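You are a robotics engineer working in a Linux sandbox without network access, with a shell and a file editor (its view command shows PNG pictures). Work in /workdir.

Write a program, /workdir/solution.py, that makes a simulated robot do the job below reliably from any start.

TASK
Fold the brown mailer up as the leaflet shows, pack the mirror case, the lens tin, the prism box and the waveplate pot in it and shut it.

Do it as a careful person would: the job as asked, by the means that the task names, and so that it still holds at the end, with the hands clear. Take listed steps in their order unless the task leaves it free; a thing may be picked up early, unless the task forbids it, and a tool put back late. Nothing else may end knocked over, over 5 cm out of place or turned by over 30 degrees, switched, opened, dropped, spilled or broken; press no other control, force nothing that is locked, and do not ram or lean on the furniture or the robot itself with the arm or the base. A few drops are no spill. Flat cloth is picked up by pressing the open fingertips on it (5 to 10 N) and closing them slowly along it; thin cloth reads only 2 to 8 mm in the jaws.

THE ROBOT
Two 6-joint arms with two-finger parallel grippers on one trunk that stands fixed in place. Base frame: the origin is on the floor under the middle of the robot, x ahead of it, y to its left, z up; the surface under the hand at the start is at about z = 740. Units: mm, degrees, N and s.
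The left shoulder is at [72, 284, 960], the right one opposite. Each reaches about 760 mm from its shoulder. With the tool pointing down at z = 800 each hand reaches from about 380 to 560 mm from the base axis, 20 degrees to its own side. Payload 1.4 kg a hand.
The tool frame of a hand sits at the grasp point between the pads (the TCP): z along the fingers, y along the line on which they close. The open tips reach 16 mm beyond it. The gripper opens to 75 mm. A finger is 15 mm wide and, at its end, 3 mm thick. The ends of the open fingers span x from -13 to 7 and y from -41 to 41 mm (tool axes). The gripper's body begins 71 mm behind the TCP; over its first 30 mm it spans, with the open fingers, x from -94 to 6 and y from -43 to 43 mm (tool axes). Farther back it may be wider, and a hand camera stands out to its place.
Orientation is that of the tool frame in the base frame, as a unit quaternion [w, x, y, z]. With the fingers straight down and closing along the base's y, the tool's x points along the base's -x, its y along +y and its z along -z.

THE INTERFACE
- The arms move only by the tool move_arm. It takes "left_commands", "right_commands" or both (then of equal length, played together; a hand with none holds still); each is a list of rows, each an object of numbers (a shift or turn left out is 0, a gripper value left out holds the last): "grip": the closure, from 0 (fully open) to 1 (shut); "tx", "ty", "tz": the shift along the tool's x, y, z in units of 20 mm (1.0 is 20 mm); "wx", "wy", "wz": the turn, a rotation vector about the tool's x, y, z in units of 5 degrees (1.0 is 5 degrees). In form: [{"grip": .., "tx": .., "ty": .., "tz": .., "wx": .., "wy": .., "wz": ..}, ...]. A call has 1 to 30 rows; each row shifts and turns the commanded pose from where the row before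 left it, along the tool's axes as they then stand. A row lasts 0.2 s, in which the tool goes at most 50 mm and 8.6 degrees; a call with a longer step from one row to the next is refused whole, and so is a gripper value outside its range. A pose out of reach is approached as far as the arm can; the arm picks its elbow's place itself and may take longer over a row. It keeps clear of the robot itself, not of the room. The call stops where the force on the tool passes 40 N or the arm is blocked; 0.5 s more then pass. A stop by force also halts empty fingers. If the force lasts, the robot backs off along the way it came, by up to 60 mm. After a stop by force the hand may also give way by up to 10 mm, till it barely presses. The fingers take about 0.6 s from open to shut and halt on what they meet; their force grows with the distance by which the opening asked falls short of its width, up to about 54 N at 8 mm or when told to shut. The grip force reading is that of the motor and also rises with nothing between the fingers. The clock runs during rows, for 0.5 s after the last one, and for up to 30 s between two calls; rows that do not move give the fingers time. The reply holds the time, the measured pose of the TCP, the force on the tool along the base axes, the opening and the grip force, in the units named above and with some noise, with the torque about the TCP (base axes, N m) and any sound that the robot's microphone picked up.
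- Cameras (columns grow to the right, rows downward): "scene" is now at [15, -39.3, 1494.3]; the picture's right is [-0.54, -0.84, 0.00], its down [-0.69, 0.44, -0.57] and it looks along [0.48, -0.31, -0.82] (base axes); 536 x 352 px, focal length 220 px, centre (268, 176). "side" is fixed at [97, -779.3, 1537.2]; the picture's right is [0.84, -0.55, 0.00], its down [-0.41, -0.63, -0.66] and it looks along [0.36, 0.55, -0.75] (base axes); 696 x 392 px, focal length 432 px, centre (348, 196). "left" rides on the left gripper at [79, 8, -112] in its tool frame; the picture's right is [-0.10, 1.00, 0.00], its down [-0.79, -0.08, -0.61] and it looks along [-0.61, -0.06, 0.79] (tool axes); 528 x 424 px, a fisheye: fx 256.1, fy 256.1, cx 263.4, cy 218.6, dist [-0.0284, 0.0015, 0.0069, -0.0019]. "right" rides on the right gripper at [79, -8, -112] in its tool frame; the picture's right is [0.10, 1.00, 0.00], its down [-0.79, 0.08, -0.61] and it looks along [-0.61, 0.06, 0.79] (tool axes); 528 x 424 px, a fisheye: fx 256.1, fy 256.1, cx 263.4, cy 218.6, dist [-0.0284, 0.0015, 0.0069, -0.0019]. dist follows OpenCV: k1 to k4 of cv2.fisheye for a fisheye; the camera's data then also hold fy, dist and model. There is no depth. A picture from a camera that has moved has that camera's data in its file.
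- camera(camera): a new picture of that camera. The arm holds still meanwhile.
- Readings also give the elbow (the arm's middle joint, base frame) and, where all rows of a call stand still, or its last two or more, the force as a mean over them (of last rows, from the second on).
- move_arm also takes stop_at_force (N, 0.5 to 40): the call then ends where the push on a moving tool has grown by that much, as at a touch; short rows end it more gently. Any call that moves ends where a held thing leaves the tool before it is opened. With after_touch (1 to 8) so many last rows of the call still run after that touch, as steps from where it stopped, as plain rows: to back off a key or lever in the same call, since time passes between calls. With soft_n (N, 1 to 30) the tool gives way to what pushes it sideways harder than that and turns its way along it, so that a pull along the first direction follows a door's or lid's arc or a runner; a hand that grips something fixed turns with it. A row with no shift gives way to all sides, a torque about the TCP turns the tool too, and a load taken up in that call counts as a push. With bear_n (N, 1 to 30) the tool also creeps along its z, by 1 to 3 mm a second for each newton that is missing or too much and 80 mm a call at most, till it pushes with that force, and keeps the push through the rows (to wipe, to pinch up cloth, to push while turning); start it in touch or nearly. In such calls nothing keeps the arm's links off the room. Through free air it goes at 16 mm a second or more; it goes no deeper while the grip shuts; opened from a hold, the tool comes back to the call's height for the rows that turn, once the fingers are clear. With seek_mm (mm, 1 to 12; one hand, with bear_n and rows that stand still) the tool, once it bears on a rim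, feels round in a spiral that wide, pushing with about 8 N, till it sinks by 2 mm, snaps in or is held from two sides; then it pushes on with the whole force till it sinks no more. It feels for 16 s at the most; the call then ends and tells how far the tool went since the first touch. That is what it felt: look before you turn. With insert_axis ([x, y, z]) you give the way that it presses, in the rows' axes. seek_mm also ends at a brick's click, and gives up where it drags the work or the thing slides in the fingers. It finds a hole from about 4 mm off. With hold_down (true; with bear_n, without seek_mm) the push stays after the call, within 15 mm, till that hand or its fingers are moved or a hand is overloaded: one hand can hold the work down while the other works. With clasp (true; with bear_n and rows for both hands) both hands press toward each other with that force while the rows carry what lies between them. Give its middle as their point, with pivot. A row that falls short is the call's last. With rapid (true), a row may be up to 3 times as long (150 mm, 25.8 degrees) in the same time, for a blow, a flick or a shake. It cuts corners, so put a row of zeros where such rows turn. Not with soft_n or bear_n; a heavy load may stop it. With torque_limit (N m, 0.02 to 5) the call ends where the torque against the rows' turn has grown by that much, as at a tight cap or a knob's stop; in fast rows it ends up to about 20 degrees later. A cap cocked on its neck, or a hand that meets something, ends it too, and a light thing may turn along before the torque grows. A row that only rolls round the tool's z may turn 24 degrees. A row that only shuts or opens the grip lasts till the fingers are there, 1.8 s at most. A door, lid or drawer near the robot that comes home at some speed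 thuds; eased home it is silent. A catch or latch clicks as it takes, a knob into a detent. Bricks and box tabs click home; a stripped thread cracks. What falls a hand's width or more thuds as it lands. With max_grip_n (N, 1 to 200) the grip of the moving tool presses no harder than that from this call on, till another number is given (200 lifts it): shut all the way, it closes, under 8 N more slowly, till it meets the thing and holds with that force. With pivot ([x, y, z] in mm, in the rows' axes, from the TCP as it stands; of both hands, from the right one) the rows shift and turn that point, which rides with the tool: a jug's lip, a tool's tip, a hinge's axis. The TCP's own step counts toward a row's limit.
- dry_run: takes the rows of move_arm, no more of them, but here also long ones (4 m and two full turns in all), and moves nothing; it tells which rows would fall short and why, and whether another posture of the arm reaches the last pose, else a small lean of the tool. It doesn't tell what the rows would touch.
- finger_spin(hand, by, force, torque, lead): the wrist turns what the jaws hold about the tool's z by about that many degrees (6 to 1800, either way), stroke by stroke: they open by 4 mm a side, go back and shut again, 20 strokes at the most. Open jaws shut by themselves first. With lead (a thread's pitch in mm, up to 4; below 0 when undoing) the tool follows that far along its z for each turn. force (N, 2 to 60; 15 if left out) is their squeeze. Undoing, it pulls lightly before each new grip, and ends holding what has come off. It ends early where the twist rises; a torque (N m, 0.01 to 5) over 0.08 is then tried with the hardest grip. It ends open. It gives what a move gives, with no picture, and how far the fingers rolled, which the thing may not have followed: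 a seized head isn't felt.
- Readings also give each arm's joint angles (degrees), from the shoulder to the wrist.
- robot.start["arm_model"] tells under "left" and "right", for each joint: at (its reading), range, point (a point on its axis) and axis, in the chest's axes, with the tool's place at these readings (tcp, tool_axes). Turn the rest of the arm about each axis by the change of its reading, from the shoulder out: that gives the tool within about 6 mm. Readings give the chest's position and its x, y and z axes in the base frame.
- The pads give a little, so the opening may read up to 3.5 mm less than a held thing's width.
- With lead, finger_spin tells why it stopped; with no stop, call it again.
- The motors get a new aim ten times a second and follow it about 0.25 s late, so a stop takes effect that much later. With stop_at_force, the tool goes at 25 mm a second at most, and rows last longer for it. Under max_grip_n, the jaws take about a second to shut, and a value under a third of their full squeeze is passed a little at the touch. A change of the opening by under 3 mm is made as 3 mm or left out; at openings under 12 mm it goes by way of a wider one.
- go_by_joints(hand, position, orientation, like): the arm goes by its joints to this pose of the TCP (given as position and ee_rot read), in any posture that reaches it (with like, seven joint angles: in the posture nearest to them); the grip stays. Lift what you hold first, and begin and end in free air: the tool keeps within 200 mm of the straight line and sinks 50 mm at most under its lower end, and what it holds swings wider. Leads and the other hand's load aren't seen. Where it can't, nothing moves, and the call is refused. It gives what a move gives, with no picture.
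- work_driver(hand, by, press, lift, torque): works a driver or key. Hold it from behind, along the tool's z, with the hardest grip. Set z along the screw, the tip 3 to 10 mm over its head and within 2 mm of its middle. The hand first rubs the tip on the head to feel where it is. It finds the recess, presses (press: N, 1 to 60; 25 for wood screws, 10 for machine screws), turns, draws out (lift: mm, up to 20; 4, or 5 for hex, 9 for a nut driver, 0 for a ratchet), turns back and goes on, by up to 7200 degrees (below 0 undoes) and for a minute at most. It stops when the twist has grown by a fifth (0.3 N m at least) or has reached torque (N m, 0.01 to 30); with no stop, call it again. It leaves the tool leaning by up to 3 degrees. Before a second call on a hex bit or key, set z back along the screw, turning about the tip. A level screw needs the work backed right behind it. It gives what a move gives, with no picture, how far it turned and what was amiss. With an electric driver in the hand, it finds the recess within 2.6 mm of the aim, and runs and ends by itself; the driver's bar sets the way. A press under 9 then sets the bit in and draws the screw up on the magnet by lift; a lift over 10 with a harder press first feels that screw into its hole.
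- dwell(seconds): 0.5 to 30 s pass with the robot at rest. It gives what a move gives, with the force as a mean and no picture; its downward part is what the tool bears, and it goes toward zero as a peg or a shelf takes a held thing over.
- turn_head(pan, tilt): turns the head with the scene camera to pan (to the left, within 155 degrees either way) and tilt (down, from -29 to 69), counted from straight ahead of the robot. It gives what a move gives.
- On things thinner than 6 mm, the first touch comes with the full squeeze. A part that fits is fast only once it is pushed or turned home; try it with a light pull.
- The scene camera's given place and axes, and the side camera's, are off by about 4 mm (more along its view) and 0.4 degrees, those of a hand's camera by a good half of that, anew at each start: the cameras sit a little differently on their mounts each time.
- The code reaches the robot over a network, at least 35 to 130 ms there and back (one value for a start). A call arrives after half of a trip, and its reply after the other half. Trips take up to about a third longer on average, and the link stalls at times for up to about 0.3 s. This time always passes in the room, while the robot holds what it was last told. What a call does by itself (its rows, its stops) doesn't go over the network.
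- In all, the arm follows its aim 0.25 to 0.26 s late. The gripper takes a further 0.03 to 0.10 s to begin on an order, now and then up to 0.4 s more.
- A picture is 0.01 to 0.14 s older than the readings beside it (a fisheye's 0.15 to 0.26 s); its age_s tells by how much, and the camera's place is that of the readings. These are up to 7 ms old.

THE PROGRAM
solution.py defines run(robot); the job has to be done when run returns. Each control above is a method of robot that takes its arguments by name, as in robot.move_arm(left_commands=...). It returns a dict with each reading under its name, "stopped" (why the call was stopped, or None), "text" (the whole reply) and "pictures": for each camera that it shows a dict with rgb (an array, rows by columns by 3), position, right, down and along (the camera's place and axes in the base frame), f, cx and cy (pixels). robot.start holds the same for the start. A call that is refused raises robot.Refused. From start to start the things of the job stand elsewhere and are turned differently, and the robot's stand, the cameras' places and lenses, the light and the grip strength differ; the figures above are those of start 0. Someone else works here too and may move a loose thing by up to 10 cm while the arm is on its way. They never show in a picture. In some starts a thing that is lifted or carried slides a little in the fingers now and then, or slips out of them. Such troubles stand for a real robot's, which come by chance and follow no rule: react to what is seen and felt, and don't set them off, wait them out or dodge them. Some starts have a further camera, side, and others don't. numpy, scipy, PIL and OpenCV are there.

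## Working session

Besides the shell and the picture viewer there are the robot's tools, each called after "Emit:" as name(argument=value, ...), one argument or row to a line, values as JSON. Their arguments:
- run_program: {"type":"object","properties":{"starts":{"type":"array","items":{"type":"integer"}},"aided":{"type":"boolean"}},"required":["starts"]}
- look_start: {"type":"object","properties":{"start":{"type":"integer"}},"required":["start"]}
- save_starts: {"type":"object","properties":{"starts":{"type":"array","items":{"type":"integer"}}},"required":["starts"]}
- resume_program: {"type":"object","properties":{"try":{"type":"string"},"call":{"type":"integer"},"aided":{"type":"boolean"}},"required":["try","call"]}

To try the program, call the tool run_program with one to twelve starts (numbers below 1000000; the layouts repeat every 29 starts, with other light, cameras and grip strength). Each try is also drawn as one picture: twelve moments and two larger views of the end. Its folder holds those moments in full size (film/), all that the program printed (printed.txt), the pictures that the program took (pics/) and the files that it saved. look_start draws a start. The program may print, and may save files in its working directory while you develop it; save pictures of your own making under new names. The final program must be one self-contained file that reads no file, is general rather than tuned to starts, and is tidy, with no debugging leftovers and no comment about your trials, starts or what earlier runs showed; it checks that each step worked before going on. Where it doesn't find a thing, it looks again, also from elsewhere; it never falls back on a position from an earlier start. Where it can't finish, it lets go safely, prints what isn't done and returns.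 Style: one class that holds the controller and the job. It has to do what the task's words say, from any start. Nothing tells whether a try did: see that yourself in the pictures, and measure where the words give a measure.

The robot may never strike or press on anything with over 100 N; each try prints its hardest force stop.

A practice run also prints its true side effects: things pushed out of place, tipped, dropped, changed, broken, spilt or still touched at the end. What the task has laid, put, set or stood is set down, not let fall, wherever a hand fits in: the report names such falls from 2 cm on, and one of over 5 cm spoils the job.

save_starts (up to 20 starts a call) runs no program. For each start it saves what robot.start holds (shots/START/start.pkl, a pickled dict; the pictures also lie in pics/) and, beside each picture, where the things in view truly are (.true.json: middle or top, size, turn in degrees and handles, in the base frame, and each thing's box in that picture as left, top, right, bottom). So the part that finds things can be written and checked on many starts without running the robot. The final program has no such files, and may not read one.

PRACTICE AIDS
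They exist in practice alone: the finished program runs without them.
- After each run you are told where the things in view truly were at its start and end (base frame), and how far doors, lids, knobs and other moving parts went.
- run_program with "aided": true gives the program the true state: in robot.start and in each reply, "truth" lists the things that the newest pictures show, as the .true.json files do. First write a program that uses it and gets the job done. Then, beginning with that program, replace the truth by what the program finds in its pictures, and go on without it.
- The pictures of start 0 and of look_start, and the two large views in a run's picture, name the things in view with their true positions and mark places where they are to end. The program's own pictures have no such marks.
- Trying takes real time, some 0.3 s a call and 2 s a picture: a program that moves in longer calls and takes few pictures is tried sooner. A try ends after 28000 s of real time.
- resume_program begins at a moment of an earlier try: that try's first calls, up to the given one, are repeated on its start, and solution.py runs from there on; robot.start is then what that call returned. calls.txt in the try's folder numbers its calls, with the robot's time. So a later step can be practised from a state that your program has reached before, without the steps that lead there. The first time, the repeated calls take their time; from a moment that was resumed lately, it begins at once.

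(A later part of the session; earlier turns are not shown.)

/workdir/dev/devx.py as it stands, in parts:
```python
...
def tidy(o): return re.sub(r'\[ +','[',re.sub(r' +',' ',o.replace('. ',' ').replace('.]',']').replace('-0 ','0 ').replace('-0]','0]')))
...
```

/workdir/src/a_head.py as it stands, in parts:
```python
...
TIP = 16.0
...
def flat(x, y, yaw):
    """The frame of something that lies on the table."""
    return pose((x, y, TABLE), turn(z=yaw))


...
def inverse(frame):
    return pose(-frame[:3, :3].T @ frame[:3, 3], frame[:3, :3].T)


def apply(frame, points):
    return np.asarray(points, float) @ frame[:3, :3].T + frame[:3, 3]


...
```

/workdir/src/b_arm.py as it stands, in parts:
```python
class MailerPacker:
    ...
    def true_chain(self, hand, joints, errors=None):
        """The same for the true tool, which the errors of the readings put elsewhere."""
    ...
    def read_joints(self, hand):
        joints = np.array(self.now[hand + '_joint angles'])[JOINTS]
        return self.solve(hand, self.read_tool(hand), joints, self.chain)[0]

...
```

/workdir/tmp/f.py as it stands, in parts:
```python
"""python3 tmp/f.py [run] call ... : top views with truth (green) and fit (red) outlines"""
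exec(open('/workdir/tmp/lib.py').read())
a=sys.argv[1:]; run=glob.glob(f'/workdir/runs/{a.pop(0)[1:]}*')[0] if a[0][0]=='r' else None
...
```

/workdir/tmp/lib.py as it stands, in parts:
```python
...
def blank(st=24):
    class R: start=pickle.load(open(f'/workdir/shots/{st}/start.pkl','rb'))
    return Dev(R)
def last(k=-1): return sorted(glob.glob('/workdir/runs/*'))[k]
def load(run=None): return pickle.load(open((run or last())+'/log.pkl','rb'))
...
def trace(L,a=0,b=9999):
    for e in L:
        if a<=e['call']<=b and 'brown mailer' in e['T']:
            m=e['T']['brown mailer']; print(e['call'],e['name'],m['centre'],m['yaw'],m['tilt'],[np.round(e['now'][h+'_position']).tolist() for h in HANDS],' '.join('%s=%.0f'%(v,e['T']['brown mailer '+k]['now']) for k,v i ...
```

```bash
cd /workdir; python3 tmp/sum.py 070 | grep -v "things {"
```

```text
== 070_start1 t=1031 calls 500 done 21
  FW=89 BW=91 LID=91 TK=89 LO=90 LT=83 LI=96 RO=90 RT=83 RI=97 LW=89 RW=95 | pris[-27, 35, 12] wave[25, 38, 12] mirr[34, -26, 12] lens[-30, -32, 12]
    drag #297 d=-1,3,-1 RT=83 RI=97 | r [101 0 4] e[-4 3 -4] F[-2 1 17] w9.3
== 070_start4 t=1127 calls 556 done 20
  FW=91 BW=91 LID=55 TK=43 LO=90 LT=83 LI=96 RO=90 RT=81 RI=99 LW=101 RW=98 | pris[-35, 33, 12] wave[25, 38, 12] mirr[31, -35, 12] lens[-41, -39, 12]
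    slipped #129 d=-0,-0,0 tilt 3 BW=3 | l [-24 -35 111] e[11 48 4] F[-2 -1 1] w29.8
    >> 285 stopped in row 3 (right hand): the held thing left the tool
    RETRY shut the lid #493
    ! swing left gap -19 wanted -22 lifts (0, 0)
    >> 496 stopped in row 2 (left hand): the force on the tool passed its limit at 40 N 
    MISHAP shut the lid: stopped in row 2 (left hand): the force on the tool passed its limit at 40 N (the readings are from after the stop); the commanded pose is now the me
    RETRY shut the lid #510
    ! swing left gap -17 wanted -20 lifts (0, 0)
    fit 0.86 w420/802 FW~90(91) BW~92(91) LID~53(60) #518 d=2,7,5 LID=60
    ! swing left gap -19 wanted -22 lifts (0, 0)
    MISHAP shut the lid: the left hand cannot reach [370 -223 858] #525 d=-0,0,0
    RETRY shut the lid #539
== 070_start5 t=1078 calls 527 done 21
  FW=89 BW=91 LID=91 TK=89 LO=90 LT=83 LI=96 RO=90 RT=81 RI=99 LW=103 RW=100 | pris[-27, 26, 12] wave[25, 34, 12] mirr[36, -28, 12] lens[-33, -37, 12]
    drag #270 d=-0,1,0 LT=84 LI=97 | l [104 -2 9] e[-1 1 1] F[-1 2 17] w9.4
    fit 0.85 w1044/1024 LID~-20(-16) TK~61(55) #348 d=-1,7,-0
    MISHAP pack the lens tin: the lens tin is not in the fingers #442 d=-1,2,-0
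    fit 0.83 w2287/2286 LID~-21(-16) TK~62(55) LW~99(103) RW~107(100) #465 d=-1,8,-0
    RETRY pack the lens tin #465
== 070_start6 t=1134 calls 561 done 21
  FW=89 BW=91 LID=91 TK=89 LO=90 LT=83 LI=96 RO=90 RT=84 RI=96 LW=89 RW=99 | pris[-25, 30, 12] wave[27, 35, 12] mirr[34, -28, 12] lens[-33, -31, 12]
    >> 90 stopped in row 12 (left hand): the force on the tool passed its limit at 40 N 
    MISHAP lay the blank out: stopped in row 12 (left hand): the force on the tool passed its limit at 40 N (the readings are from after the stop); the commanded pose is now 
    RETRY lay the blank out #100
    >> 282 stopped in row 3 (right hand): the held thing left the tool
    drag #311 d=-1,1,0 LT=84 LI=96 | l [104 0 7] e[-1 3 -1] F[-1 1 19] w9.1
    RETRY fold the left wing #346
    MISHAP pack the mirror case: the mirror case is not in the fingers #444 d=-0,2,-0
    RETRY pack the mirror case #467
== 070_start7 t=527 calls 248 done 5
  FW=59 BW=82 LID=2 TK=-1 LO=0 LT=-0 LI=0 RO=0 RT=-0 RI=-0 LW=0 RW=0 | pris[176, 466, 9] wave[-8, 425, 9] mirr[-125, -375, 9] lens[-52, -424, 9]
    >> 194 stopped in row 13 (right hand): the force on the tool passed its limit at 40 N 
    MISHAP stand the front wall up: stopped in row 13 (right hand): the force on the tool passed its limit at 40 N (the readings are from after the stop); the commanded pose 
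    RETRY stand the front wall up #204
    ! swing right gap -8 wanted -11 lifts (0, 24)
    RETRY stand the front wall up #218
    ! swing right gap -8 wanted -11 lifts (0, 24)
    FW max #226 d=-0,-0,0 | l [20 -24 18] e[-5 -2 -14] F[-1 -3 5] w0.0 | r [-46 1 7] e[-1 -5 2] F[1 -1 21] w0.0
    RETRY stand the front wall up #232
    ! swing right gap -8 wanted -11 lifts (0, 24)
    FW max #240 d=-0,-0,0 | l [20 -24 18] e[-5 -3 -14] F[-3 -3 6] w0.0 | r [-47 2 7] e[-2 -4 2] F[0 -1 20] w0.0
== 070_start8 t=1306 calls 672 done 20
  FW=90 BW=91 LID=29 TK=49 LO=90 LT=81 LI=99 RO=90 RT=83 RI=96 LW=88 RW=96 | pris[-30, 33, 12] wave[27, 42, 12] mirr[39, -16, 12] lens[-31, -24, 12]
    slipped #194 d=-0,0,0 tilt 3 BW=3 | r [-24 -36 111] e[11 47 4] F[-1 -1 0] w30.0
    >> 328 stopped in row 3 (right hand): the held thing left the tool
    >> 352 stopped in row 3 (left hand): the held thing left the tool
    fit 0.87 LID~-1(-1) #395 d=-7,-2,4 tilt 4
    >> 449 stopped in row 8 (right hand): the held thing left the tool
    MISHAP pack the waveplate pot: stopped in row 8 (right hand): the held thing left the tool; the commanded pose is now the measured one #449 d=-1,1,0
    RETRY pack the waveplate pot #472
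== 070_start9 t=1055 calls 539 done 21
  FW=89 BW=91 LID=91 TK=89 LO=90 LT=83 LI=96 RO=90 RT=81 RI=98 LW=95 RW=96 | pris[-27, 33, 12] wave[25, 32, 12] mirr[35, -28, 12] lens[-31, -29, 12]
    slipped #146 d=-1,-0,0 tilt 3 BW=3 | r [-25 -41 107] e[10 42 -1] F[-1 -1 0] w29.6
    drag #285 d=-1,1,1 RT=81 RI=99 | r [102 -1 18] e[-3 2 10] F[1 0 26] w9.4
    MISHAP pack the waveplate pot: the fingers do not get down beside the waveplate pot #397 d=-1,0,0
    RETRY pack the waveplate pot #418
== 070_start10 t=1040 calls 523 done 21
  FW=89 BW=91 LID=91 TK=89 LO=90 LT=83 LI=96 RO=90 RT=83 RI=96 LW=102 RW=99 | pris[-28, 35, 12] wave[24, 36, 12] mirr[35, -29, 12] lens[-31, -29, 12]
== 070_start11 t=1087 calls 543 done 21
  FW=89 BW=91 LID=91 TK=89 LO=90 LT=82 LI=98 RO=90 RT=81 RI=98 LW=101 RW=99 | pris[-26, 34, 12] wave[25, 35, 12] mirr[32, -28, 12] lens[-33, -30, 12]
    MISHAP clear the table: the mirror case is not in the fingers #41 d=0,0,0
    RETRY clear the table #53
== 070_start21 t=1019 calls 499 done 21
  FW=89 BW=91 LID=91 TK=89 LO=90 LT=81 LI=98 RO=90 RT=81 RI=98 LW=94 RW=99 | pris[-27, 29, 12] wave[24, 36, 12] mirr[32, -27, 12] lens[-33, -32, 12]
    see waveplate pot 0.55 [8 -3.7 -9.2] #36 d=-0,0,0 true-est [-8.3 0.9] z749 yaw 104 tilt 0
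    fit 0.87 w686/655/592 FW~34(29) BW~-2(8) #161 d=-7,-1,-1 tilt 8 FW=29
    >> 270 stopped in row 3 (right hand): the held thing left the tool
```

```bash
cd /workdir; cp -r src old/src_070; for r in 4 8; do echo == $r; grep "state 19" -A32 runs/070_start$r/notes.txt | cut -c1-150; done; echo == 7; grep "state 4" -A9 runs/070_start7/notes.txt | cut -c1-190
```

```text
== 4
== state 19 pack the lens tin call 457
 fit 0.93 LID~-17(-16) #461 d=-0,2,0
guide [0 2 2] #464 d=-1,1,0 LID=-5 | l [-5 39 179] e[1 -2 -3] F[-1 4 0] w74.9
guide [0 2 5] #465 d=-1,1,0 LID=18 | l [-5 -7 175] e[1 -2 -6] F[0 3 0] w74.9
guide [0 -7 3] #467 d=-1,1,0 LID=42 | l [-6 -46 155] e[0 8 -4] F[-1 5 1] w74.9
guide [0 3 1] #469 d=-1,1,0 LID=46 | l [-5 -45 155] e[1 -5 0] F[1 0 1] w51.5
guide [0 4 3] #470 d=-1,1,0 TK=76 | l [-4 -37 135] e[2 -4 -4] F[-2 1 3] w51.8
guide [0 -1 4] #472 d=-3,15,0 LID=51 TK=83 | l [-2 -26 124] e[4 2 -4] F[-1 1 2] w51.5
guide [0 -11 1] #474 d=-1,32,0 LID=58 TK=77 | l [-4 -15 114] e[3 13 -1] F[-3 1 2] w51.8
guide [0 -12 -1] #475 d=-1,32,0 LID=65 TK=75 | l [-3 -24 100] e[4 14 2] F[-1 0 2] w51.5
guide [0 -12 -4] #477 d=-1,34,0 LID=74 TK=68 | l [-1 -33 82] e[5 13 4] F[0 0 3] w51.8
hooking #478 d=-1,32,0 LID=80 TK=55 | l [-2 -41 79] e[4 -1 -5] F[1 0 2] w54.7
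hooking #479 d=-1,32,0 LID=83 | l [-2 -51 80] e[4 0 -5] F[1 -1 1] w74.9
hooking #480 d=-1,32,0 LID=86 TK=49 | l [-2 -50 76] e[4 2 0] F[1 -3 4] w74.9
pressed #483 d=-2,36,-1 LID=79 TK=61 | l [17 -68 45] e[17 -18 -23] F[0 0 1] w0.0
 fit 0.91 w421/421/447/513 LID~90(50) TK~90(55) #489 d=-1,4,0 LID=50 TK=55
 fit 0.90 w9628/2563/2360/12418 LID~52(50) TK~53(55) #491 d=-1,3,0 BW=91 LI=98
RETRY shut the lid #493
 fit 0.95 FW~90(90) BW~92(91) LID~51(50) #494 d=-1,1,-0
 ! swing left gap -19 wanted -22 lifts (0, 0)
 >> 496 stopped in row 2 (left hand): the force on the tool passed its limit at 40 N (the readings are from after the stop); the commanded pose is now
MISHAP shut the lid: stopped in row 2 (left hand): the force on the tool passed its limit at 40 N (the readings are from after the stop); the commande
 ! swing left gap -1 wanted -12 lifts (0, 0)
 fit 0.93 w583/590/299/7309 LID~50(50) TK~63(54) #506 d=-2,1,-1 LID=50
 fit 0.94 w10591/3537/3022/21953 LID~49(50) TK~54(54) #508 d=-3,0,-0
RETRY shut the lid #510
 fit 0.93 FW~90(90) BW~92(91) LID~50(50) #511 d=-2,1,-1
 ! swing left gap -17 wanted -20 lifts (0, 0)
pinch #514 d=56,-19,20 FW=91 LID=87 TK=44 | l [-31 -63 70] e[5 4 35] F[-2 -1 12] w0.0
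 fit 0.86 w420/802 FW~90(91) BW~92(91) LID~53(60) #518 d=2,7,5 LID=60
 ! swing left gap -19 wanted -22 lifts (0, 0)
pinch #521 d=53,-15,26 LID=87 LI=96 | l [-32 -60 72] e[4 7 37] F[-2 1 10] w0.0
 fit 0.97 w1633/682 FW~90(91) BW~96(91) LID~53(60) #525 d=-0,0,0 LID=60
== 8
== state 19 pack the lens tin call 559
 ! swing right gap -2 wanted -5 lifts (0, 0)
 >> 562 stopped in row 12 (right hand): the force on the tool passed its limit at 40 N (the readings are from after the stop); the commanded pose is n
MISHAP shut the lid: stopped in row 12 (right hand): the force on the tool passed its limit at 40 N (the readings are from after the stop); the comman
 fit 0.93 w8807/8807/8583/1824 LID~-9(-10) TK~54(51) #572 d=-1,1,1
 fit 0.95 w15574/15930/12822/3935 LID~-10(-10) TK~55(51) #574 d=-4,0,0
RETRY shut the lid #576
 ! swing right gap 0 wanted -3 lifts (0, 0)
 fit 0.92 LID~-8(-10) #580 d=-1,1,1
 fit 0.93 LID~-8(-10) #585 d=-1,1,1
 fit 0.92 LID~-8(-10) #590 d=-2,1,1
MISHAP shut the lid: the mailer cannot be held down #591 d=-2,1,1
 fit 0.92 w8766/8766/3231/1876 LID~-8(-10) TK~56(51) #601 d=-1,1,1
 fit 0.96 w15447/15605/13103/3815 LID~-10(-10) TK~55(51) #603 d=-4,0,0
RETRY shut the lid #605
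 ! swing right gap 0 wanted -3 lifts (0, 0)
 fit 0.92 LID~-9(-10) #609 d=-1,1,1
 fit 0.92 LID~-8(-10) #614 d=-1,1,1
 fit 0.92 LID~-9(-10) #619 d=-1,1,1
guide [0 -2 -11] #623 d=12,-16,-1 LID=20 | l [-9 43 190] e[-3 2 14] F[0 3 4] w74.9
guide [0 8 -1] #625 d=9,-51,8 BW=91 LID=30 LW=86 | l [-7 -11 174] e[-1 -10 0] F[0 -2 1] w74.9
guide [0 6 0] #626 d=9,-62,9 LID=41 | l [-5 -46 155] e[1 -5 0] F[0 1 3] w74.9
guide [0 10 -1] #628 d=9,-61,9 LID=37 | l [-4 -39 154] e[3 -11 1] F[2 -2 0] w51.9
guide [0 -9 0] #630 d=10,-72,10 | l [-3 -27 137] e[3 12 0] F[-1 3 2] w51.9
guide [0 -12 -5] #632 d=10,-72,10 | l [-2 -19 128] e[4 22 6] F[0 2 2] w51.9
guide [0 -12 -9] #634 d=10,-72,10 LID=34 | l [-4 -6 116] e[3 28 9] F[-1 1 4] w51.9
guide [0 -12 -12] #636 d=10,-72,10 LID=44 LW=88 | l [-5 -6 106] e[1 33 22] F[0 1 5] w51.5
guide [0 -12 -12] #638 d=10,-72,10 LID=56 | l [-7 -10 102] e[-1 36 32] F[0 1 6] w51.5
hooking #639 d=16,-98,10 LID=51 | l [-15 -26 96] e[-9 14 13] F[0 0 5] w56.9
hooking #640 d=15,-143,12 LID=38 | l [-7 -50 85] e[-1 1 1] F[1 -2 3] w74.9
hooking #641 d=15,-143,12 | l [-6 -46 77] e[0 6 1] F[2 0 3] w74.9
 ! swing left gap 2 wanted -1 lifts (0, 0)
pressed #644 d=15,-145,12 LID=29 TK=49 | l [17 -64 46] e[17 -14 -22] F[0 0 0] w0.0
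== 7
== state 4 stand the back wall up call 187
 ! swing right gap 7 wanted 4 lifts (12, 36)
 fit 0.94 BW~87(86) #191 d=-3,-1,0
 >> 194 stopped in row 13 (right hand): the force on the tool passed its limit at 40 N (the readings are from after the stop); the commanded pose is now the measured one
MISHAP stand the front wall up: stopped in row 13 (right hand): the force on the tool passed its limit at 40 N (the readings are from after the stop); the commanded pose is now the measured 
 ! swing right gap 7 wanted 1 lifts (24, 0)
 fit 0.93 w637/514/839 FW~71(70) BW~82(82) LID~2(2) #204 d=0,-1,0 FW=70 BW=82
RETRY stand the front wall up #204
 ! swing right gap -8 wanted -11 lifts (0, 24)
 fit 0.92 BW~83(82) #208 d=1,-1,0
```

```bash
cd /workdir && cat > tmp/h.py <<'E'
"""python3 tmp/h.py RUN hand a b : tip of a hand in the TRUE mailer frame, force, joints"""
exec(open('/workdir/tmp/lib.py').read())
run,h,a,b=sys.argv[1:5]; L=load('/workdir/runs/'+run); s=blank(int(run.split('start')[1])%29); G=pickle.load(open(f'/workdir/runs/{run}/2.pkl','rb')).get('gauge',np.eye(4)) if os.path.exists(f'/workdir/runs/{run}/2.pkl') else np.eye(4)
for e in L:
    if int(a)<=e['call']<=int(b):
        s.now=e['now']; s.arms[h].errors=e['errors'][h]; m=e['T']['brown mailer']; M=G@flat(*m['centre'][:2],m['yaw']); T=inverse(M)@s.true_chain(h,s.read_joints(h))[0]
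        print(tidy(f"{e['call']} {e['name'][:4]} box {m['centre']} {m['yaw']:.0f} t{m['tilt']} tip {apply(T,(0,0,TIP)).round()} z{(T[:3,2]*100).round()} F{(np.array(e['now'][h+'_contact_force'])@M[:3,:3]).round()} q{s.read_joints(h).round()}").replace('.0',''))
E
python3 tmp/h.py 070_start4 right 459 474 | sed -n '1,3p;8p;12,16p'; echo; python3 tmp/h.py 070_start1 right 463 490 | sed -n '1,6p;18,20p'; echo; python3 tmp/h.py 070_start8 right 559 563;  python3 tmp/h.py 070_start8 right 577 580; python3 tmp/h.py 070_start8 right 617 625; grep "state 19" runs/070_start1/notes.txt
```

```text
459 move box [385, 1, 741] -89 t0 tip [106 -6 81] z[-50 9 -86] F[0 1 1] q[18 25 114 24 64 19]
460 move box [385, 1, 741] -89 t0 tip [111 -14 57] z[-47 6 -88] F[1 1 24] q[18 28 115 22 66 19]
461 came box [385, 1, 741] -89 t0 tip [111 -14 57] z[-47 6 -88] F[1 1 24] q[18 28 115 22 66 19]
466 move box [385, 1, 741] -89 t0 tip [111 -14 57] z[-47 6 -88] F[0 2 26] q[18 28 115 23 66 19]
470 move box [385, 1, 741] -89 t0 tip [156 -63 0] z[-26 -8 -96] F[-1 0 4] q[18 34 120 25 75 17]
471 move box [399, 3, 741] -89 t0 tip [158 -77 0] z[-26 -8 -96] F[-1 1 3] q[18 34 119 25 75 17]
472 move box [399, 3, 741] -89 t0 tip [158 -77 0] z[-26 -8 -96] F[-2 0 3] q[18 34 119 25 75 17]
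473 move box [416, 2, 741] -89 t0 tip [157 -93 0] z[-26 -8 -96] F[-1 1 2] q[18 34 119 25 75 17]
474 move box [416, 2, 741] -89 t0 tip [157 -93 0] z[-26 -8 -96] F[-2 1 1] q[18 34 119 25 75 17]

463 go_b box [389, 0, 741] -91 t0 tip [474 -139 230] z[-1 0 -100] F[-1 0 1] q[-46 3 99 74 88 -11]
464 came box [389, 0, 741] -91 t0 tip [474 -139 230] z[-1 0 -100] F[-1 0 1] q[-46 3 99 74 88 -11]
465 move box [389, 0, 741] -91 t0 tip [104 -2 122] z[-50 8 -86] F[0 -1 1] q[16 18 112 31 61 25]
466 move box [389, 0, 741] -91 t0 tip [104 -2 80] z[-50 8 -86] F[0 1 0] q[16 23 116 22 61 25]
467 move box [389, 0, 742] -91 t0 tip [112 -11 57] z[-47 6 -88] F[-2 2 26] q[16 26 118 19 62 25]
468 came box [389, 0, 742] -91 t0 tip [112 -11 57] z[-47 6 -88] F[-2 2 26] q[16 26 118 19 62 25]
480 move box [388, 0, 741] -90 t0 tip [112 -12 56] z[-47 6 -88] F[-1 2 25] q[16 26 118 20 62 25]
481 move box [388, 0, 741] -91 t0 tip [112 -10 56] z[-47 6 -88] F[-1 3 26] q[16 26 118 20 62 25]
482 move box [388, 0, 741] -91 t0 tip [113 -11 56] z[-47 5 -88] F[-1 2 25] q[16 26 118 20 62 25]

559 came box [388, -2, 741] -94 t0 tip [477 -116 230] z[0 0 -100] F[0 -1 -1] q[-44 2 101 74 91 -15]
560 move box [388, -2, 741] -94 t0 tip [107 -6 125] z[-50 9 -86] F[0 0 1] q[18 14 116 27 65 26]
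561 move box [388, -2, 741] -94 t0 tip [106 -6 79] z[-50 9 -86] F[0 1 1] q[18 20 122 17 65 26]
562 move box [388, -2, 741] -94 t0 tip [167 -74 2] z[-23 -11 -97] F[0 2 0] q[18 29 127 21 76 24]
563 move box [388, -2, 741] -94 t0 tip [168 -74 2] z[-23 -11 -97] F[0 1 1] q[18 29 127 20 76 23]
577 move box [388, -2, 741] -94 t0 tip [109 -5 123] z[-50 9 -86] F[0 0 1] q[17 15 116 28 65 25]
578 move box [388, -2, 741] -94 t0 tip [109 -6 78] z[-50 9 -86] F[0 1 1] q[17 20 121 17 65 25]
579 move box [388, -2, 741] -94 t0 tip [179 -72 2] z[-18 -11 -98] F[0 0 0] q[18 29 127 22 79 22]
580 came box [388, -2, 741] -94 t0 tip [179 -72 2] z[-18 -11 -98] F[0 0 0] q[18 29 127 22 79 22]
617 move box [388, -2, 741] -94 t0 tip [108 -6 81] z[-49 10 -86] F[0 -1 1] q[18 19 121 17 66 26]
618 move box [388, -2, 742] -94 t0 tip [114 -15 56] z[-46 6 -88] F[-1 2 25] q[18 23 123 15 67 25]
619 came box [388, -2, 742] -94 t0 tip [114 -15 56] z[-46 6 -88] F[-1 2 25] q[18 23 123 15 67 25]
620 move box [388, -2, 741] -94 t0 tip [172 -75 1] z[-21 -11 -97] F[-1 -1 1] q[18 29 128 21 77 23]
621 move box [391, -11, 741] -97 t0 tip [168 -69 1] z[-20 -12 -97] F[-2 1 1] q[18 29 128 21 78 23]
622 move box [370, -14, 741] -96 t0 tip [162 -52 1] z[-20 -12 -97] F[-1 0 1] q[18 29 127 21 78 23]
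623 move box [370, -14, 741] -96 t0 tip [162 -52 1] z[-20 -12 -97] F[-1 0 1] q[18 29 127 21 78 23]
624 move box [340, -9, 742] -88 t0 tip [159 -44 1] z[-21 -9 -97] F[0 1 1] q[18 29 127 21 78 23]
625 move box [336, -8, 741] -87 t0 tip [160 -43 1] z[-21 -9 -97] F[-1 0 1] q[18 29 127 21 78 23]
== state 19 pack the lens tin call 464
```

```bash
cd /workdir && python3 tmp/h.py 070_start7 right 189 195; python3 tmp/h.py 070_start7 left 192 195; grep "^cal" runs/070_start7/notes.txt | tail -1 | cut -c1-130; grep "RETRY stand" -A6 runs/070_start7/notes.txt | sed -n 2,14p | cut -c1-170; grep -h "FW max" runs/070_start*/notes.txt | cut -c1-150;  cat > tmp/v.py <<'E'
exec(open('/workdir/tmp/lib.py').read())
L=load('/workdir/runs/070_start7')
print([(e['call'],round(e['T']['brown mailer front wall']['now'])) for e in L if 191<=e['call']<=218])
E
python3 tmp/v.py
```

```text
189 move box [394, 39, 741] -165 t0 tip [47 2 18] z[-1 -9 -100] F[0 -1 0] q[45 52 76 47 85 26]
190 move box [394, 39, 741] -165 t0 tip [49 4 1] z[0 -8 -100] F[2 -1 21] q[45 54 77 45 85 26]
191 came box [394, 39, 741] -165 t0 tip [49 4 1] z[0 -8 -100] F[2 -1 21] q[45 54 77 45 85 26]
192 move box [394, 39, 741] -165 t0 tip [48 4 1] z[0 -8 -100] F[0 -1 20] q[45 54 77 45 85 26]
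193 move box [394, 39, 741] -165 t0 tip [48 4 1] z[0 -8 -100] F[0 -1 22] q[45 54 77 45 85 26]
194 move box [395, 30, 741] -166 t0 tip [49 -5 5] z[1 -8 -100] F[-1 1 -1] q[45 54 77 46 84 26]
195 move box [397, 27, 741] -166 t0 tip [49 -8 5] z[1 -8 -100] F[0 0 0] q[45 54 77 46 84 26]
192 move box [394, 39, 741] -165 t0 tip [-25 -166 69] z[0 79 -62] F[1 -1 0] q[-9 35 115 29 39 10]
193 move box [394, 39, 741] -165 t0 tip [-24 -115 9] z[1 79 -61] F[0 0 1] q[0 46 117 7 40 22]
194 move box [395, 30, 741] -166 t0 tip [-25 -37 39] z[1 75 -66] F[0 -2 2] q[13 43 110 6 48 39]
195 move box [397, 27, 741] -166 t0 tip [-25 -41 42] z[0 75 -66] F[-1 -2 2] q[13 42 110 6 48 39]
cal True [array([-0.6, -0.2, 0.4, -6 , -1.1, -1.3]), array([-0.2, 0.5, 0.7, 0.8, 0.4, 4.2])] eye [-1.7 8.5 -0.9 0.6 0.2 0.4] gauge
 ! swing right gap -8 wanted -11 lifts (0, 24)
 fit 0.92 BW~83(82) #208 d=1,-1,0
FW max #212 d=0,0,-1 FW=58 | l [21 -25 18] e[-4 -3 -14] F[-3 -5 6] w0.0 | r [-46 2 7] e[-1 -4 2] F[1 -1 21] w0.0
FW rest #217 d=0,0,-1
 fit 0.94 w670/539/416 FW~59(58) BW~81(82) LID~3(2) #218 d=-0,-0,-0
RETRY stand the front wall up #218
 ! swing right gap -8 wanted -11 lifts (0, 24)
 fit 0.93 BW~82(82) #222 d=-1,-1,-1
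FW max #226 d=-0,-0,0 | l [20 -24 18] e[-5 -2 -14] F[-1 -3 5] w0.0 | r [-46 1 7] e[-1 -5 2] F[1 -1 21] w0.0
FW rest #231 d=-0,-0,-0
 fit 0.94 w653/514/422 FW~59(59) BW~82(82) LID~2(2) #232 d=-0,-0,-0
RETRY stand the front wall up #232
 ! swing right gap -8 wanted -11 lifts (0, 24)
FW max #183 d=-0,1,0 FW=145 LFE=-23 RFE=-23 | l [24 -25 32] e[-1 -3 0] F[-1 -7 9] w0.0 | r [-45 3 4] e[0 -3 -1] F[1 -1 21] w0.0
FW max #212 d=-2,-0,1 FW=144 LFE=-22 RFE=-22 | r [26 -26 34] e[1 -5 2] F[-1 -7 8] w0.0 | l [-44 4 6] e[1 -2 1] F[0 0 22] w0.0
FW max #231 d=0,0,-1 FW=142 LFE=-16 RFE=-16 | l [24 -24 34] e[-1 -3 2] F[0 -5 8] w0.0 | r [-46 2 8] e[-1 -4 3] F[0 0 22] w0.0
FW max #183 d=1,1,0 FW=146 LFE=-27 RFE=-27 | r [24 -25 33] e[-1 -4 1] F[-1 -8 8] w0.0 | l [-47 3 6] e[-2 -3 1] F[1 0 21] w0.0
FW max #176 d=-1,0,0 FW=142 LFE=-17 RFE=-17 | l [26 -24 35] e[1 -3 3] F[-1 -5 8] w0.0 | r [-44 1 6] e[1 -5 1] F[0 -1 22] w0.0
FW max #178 d=1,-1,0 FW=144 LFE=-20 RFE=-20 | l [25 -26 34] e[0 -5 2] F[0 -6 9] w0.0 | r [-45 3 6] e[0 -3 1] F[1 -1 20] w0.0
FW max #195 d=-1,1,1 FW=146 LFE=-27 RFE=-27 | r [25 -26 32] e[0 -5 0] F[-1 -7 10] w0.0 | l [-45 3 7] e[0 -3 2] F[0 1 22] w0.0
FW max #212 d=0,0,-1 FW=58 | l [21 -25 18] e[-4 -3 -14] F[-3 -5 6] w0.0 | r [-46 2 7] e[-1 -4 2] F[1 -1 21] w0.0
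FW max #226 d=-0,-0,0 | l [20 -24 18] e[-5 -2 -14] F[-1 -3 5] w0.0 | r [-46 1 7] e[-1 -5 2] F[1 -1 21] w0.0
FW max #240 d=-0,-0,0 | l [20 -24 18] e[-5 -3 -14] F[-3 -3 6] w0.0 | r [-47 2 7] e[-2 -4 2] F[0 -1 20] w0.0
FW max #241 d=-1,1,0 FW=143 LFE=-19 RFE=-19 | r [24 -25 32] e[-1 -3 0] F[0 -6 8] w0.0 | l [-45 5 6] e[0 -1 1] F[0 0 21] w0.0
FW max #193 d=-1,1,1 FW=144 LFE=-21 RFE=-21 | r [24 -25 33] e[-1 -3 1] F[0 -5 8] w0.0 | l [-46 4 7] e[-1 -2 2] F[0 0 22] w0.0
[(191, 29), (192, 29), (193, 29), (194, 130), (195, 125), (196, 70), (197, 70), (198, 70), (199, 70), (200, 70), (201, 70), (202, 70), (203, 70), (204, 70), (205, 70), (206, 70), (207, 70), (208, 70), (209, 70), (210, 70), (211, 58), (212, 58), (213, 58), (214, 58), (215, 58), (216, 58), (217, 58), (218, 58)]
```

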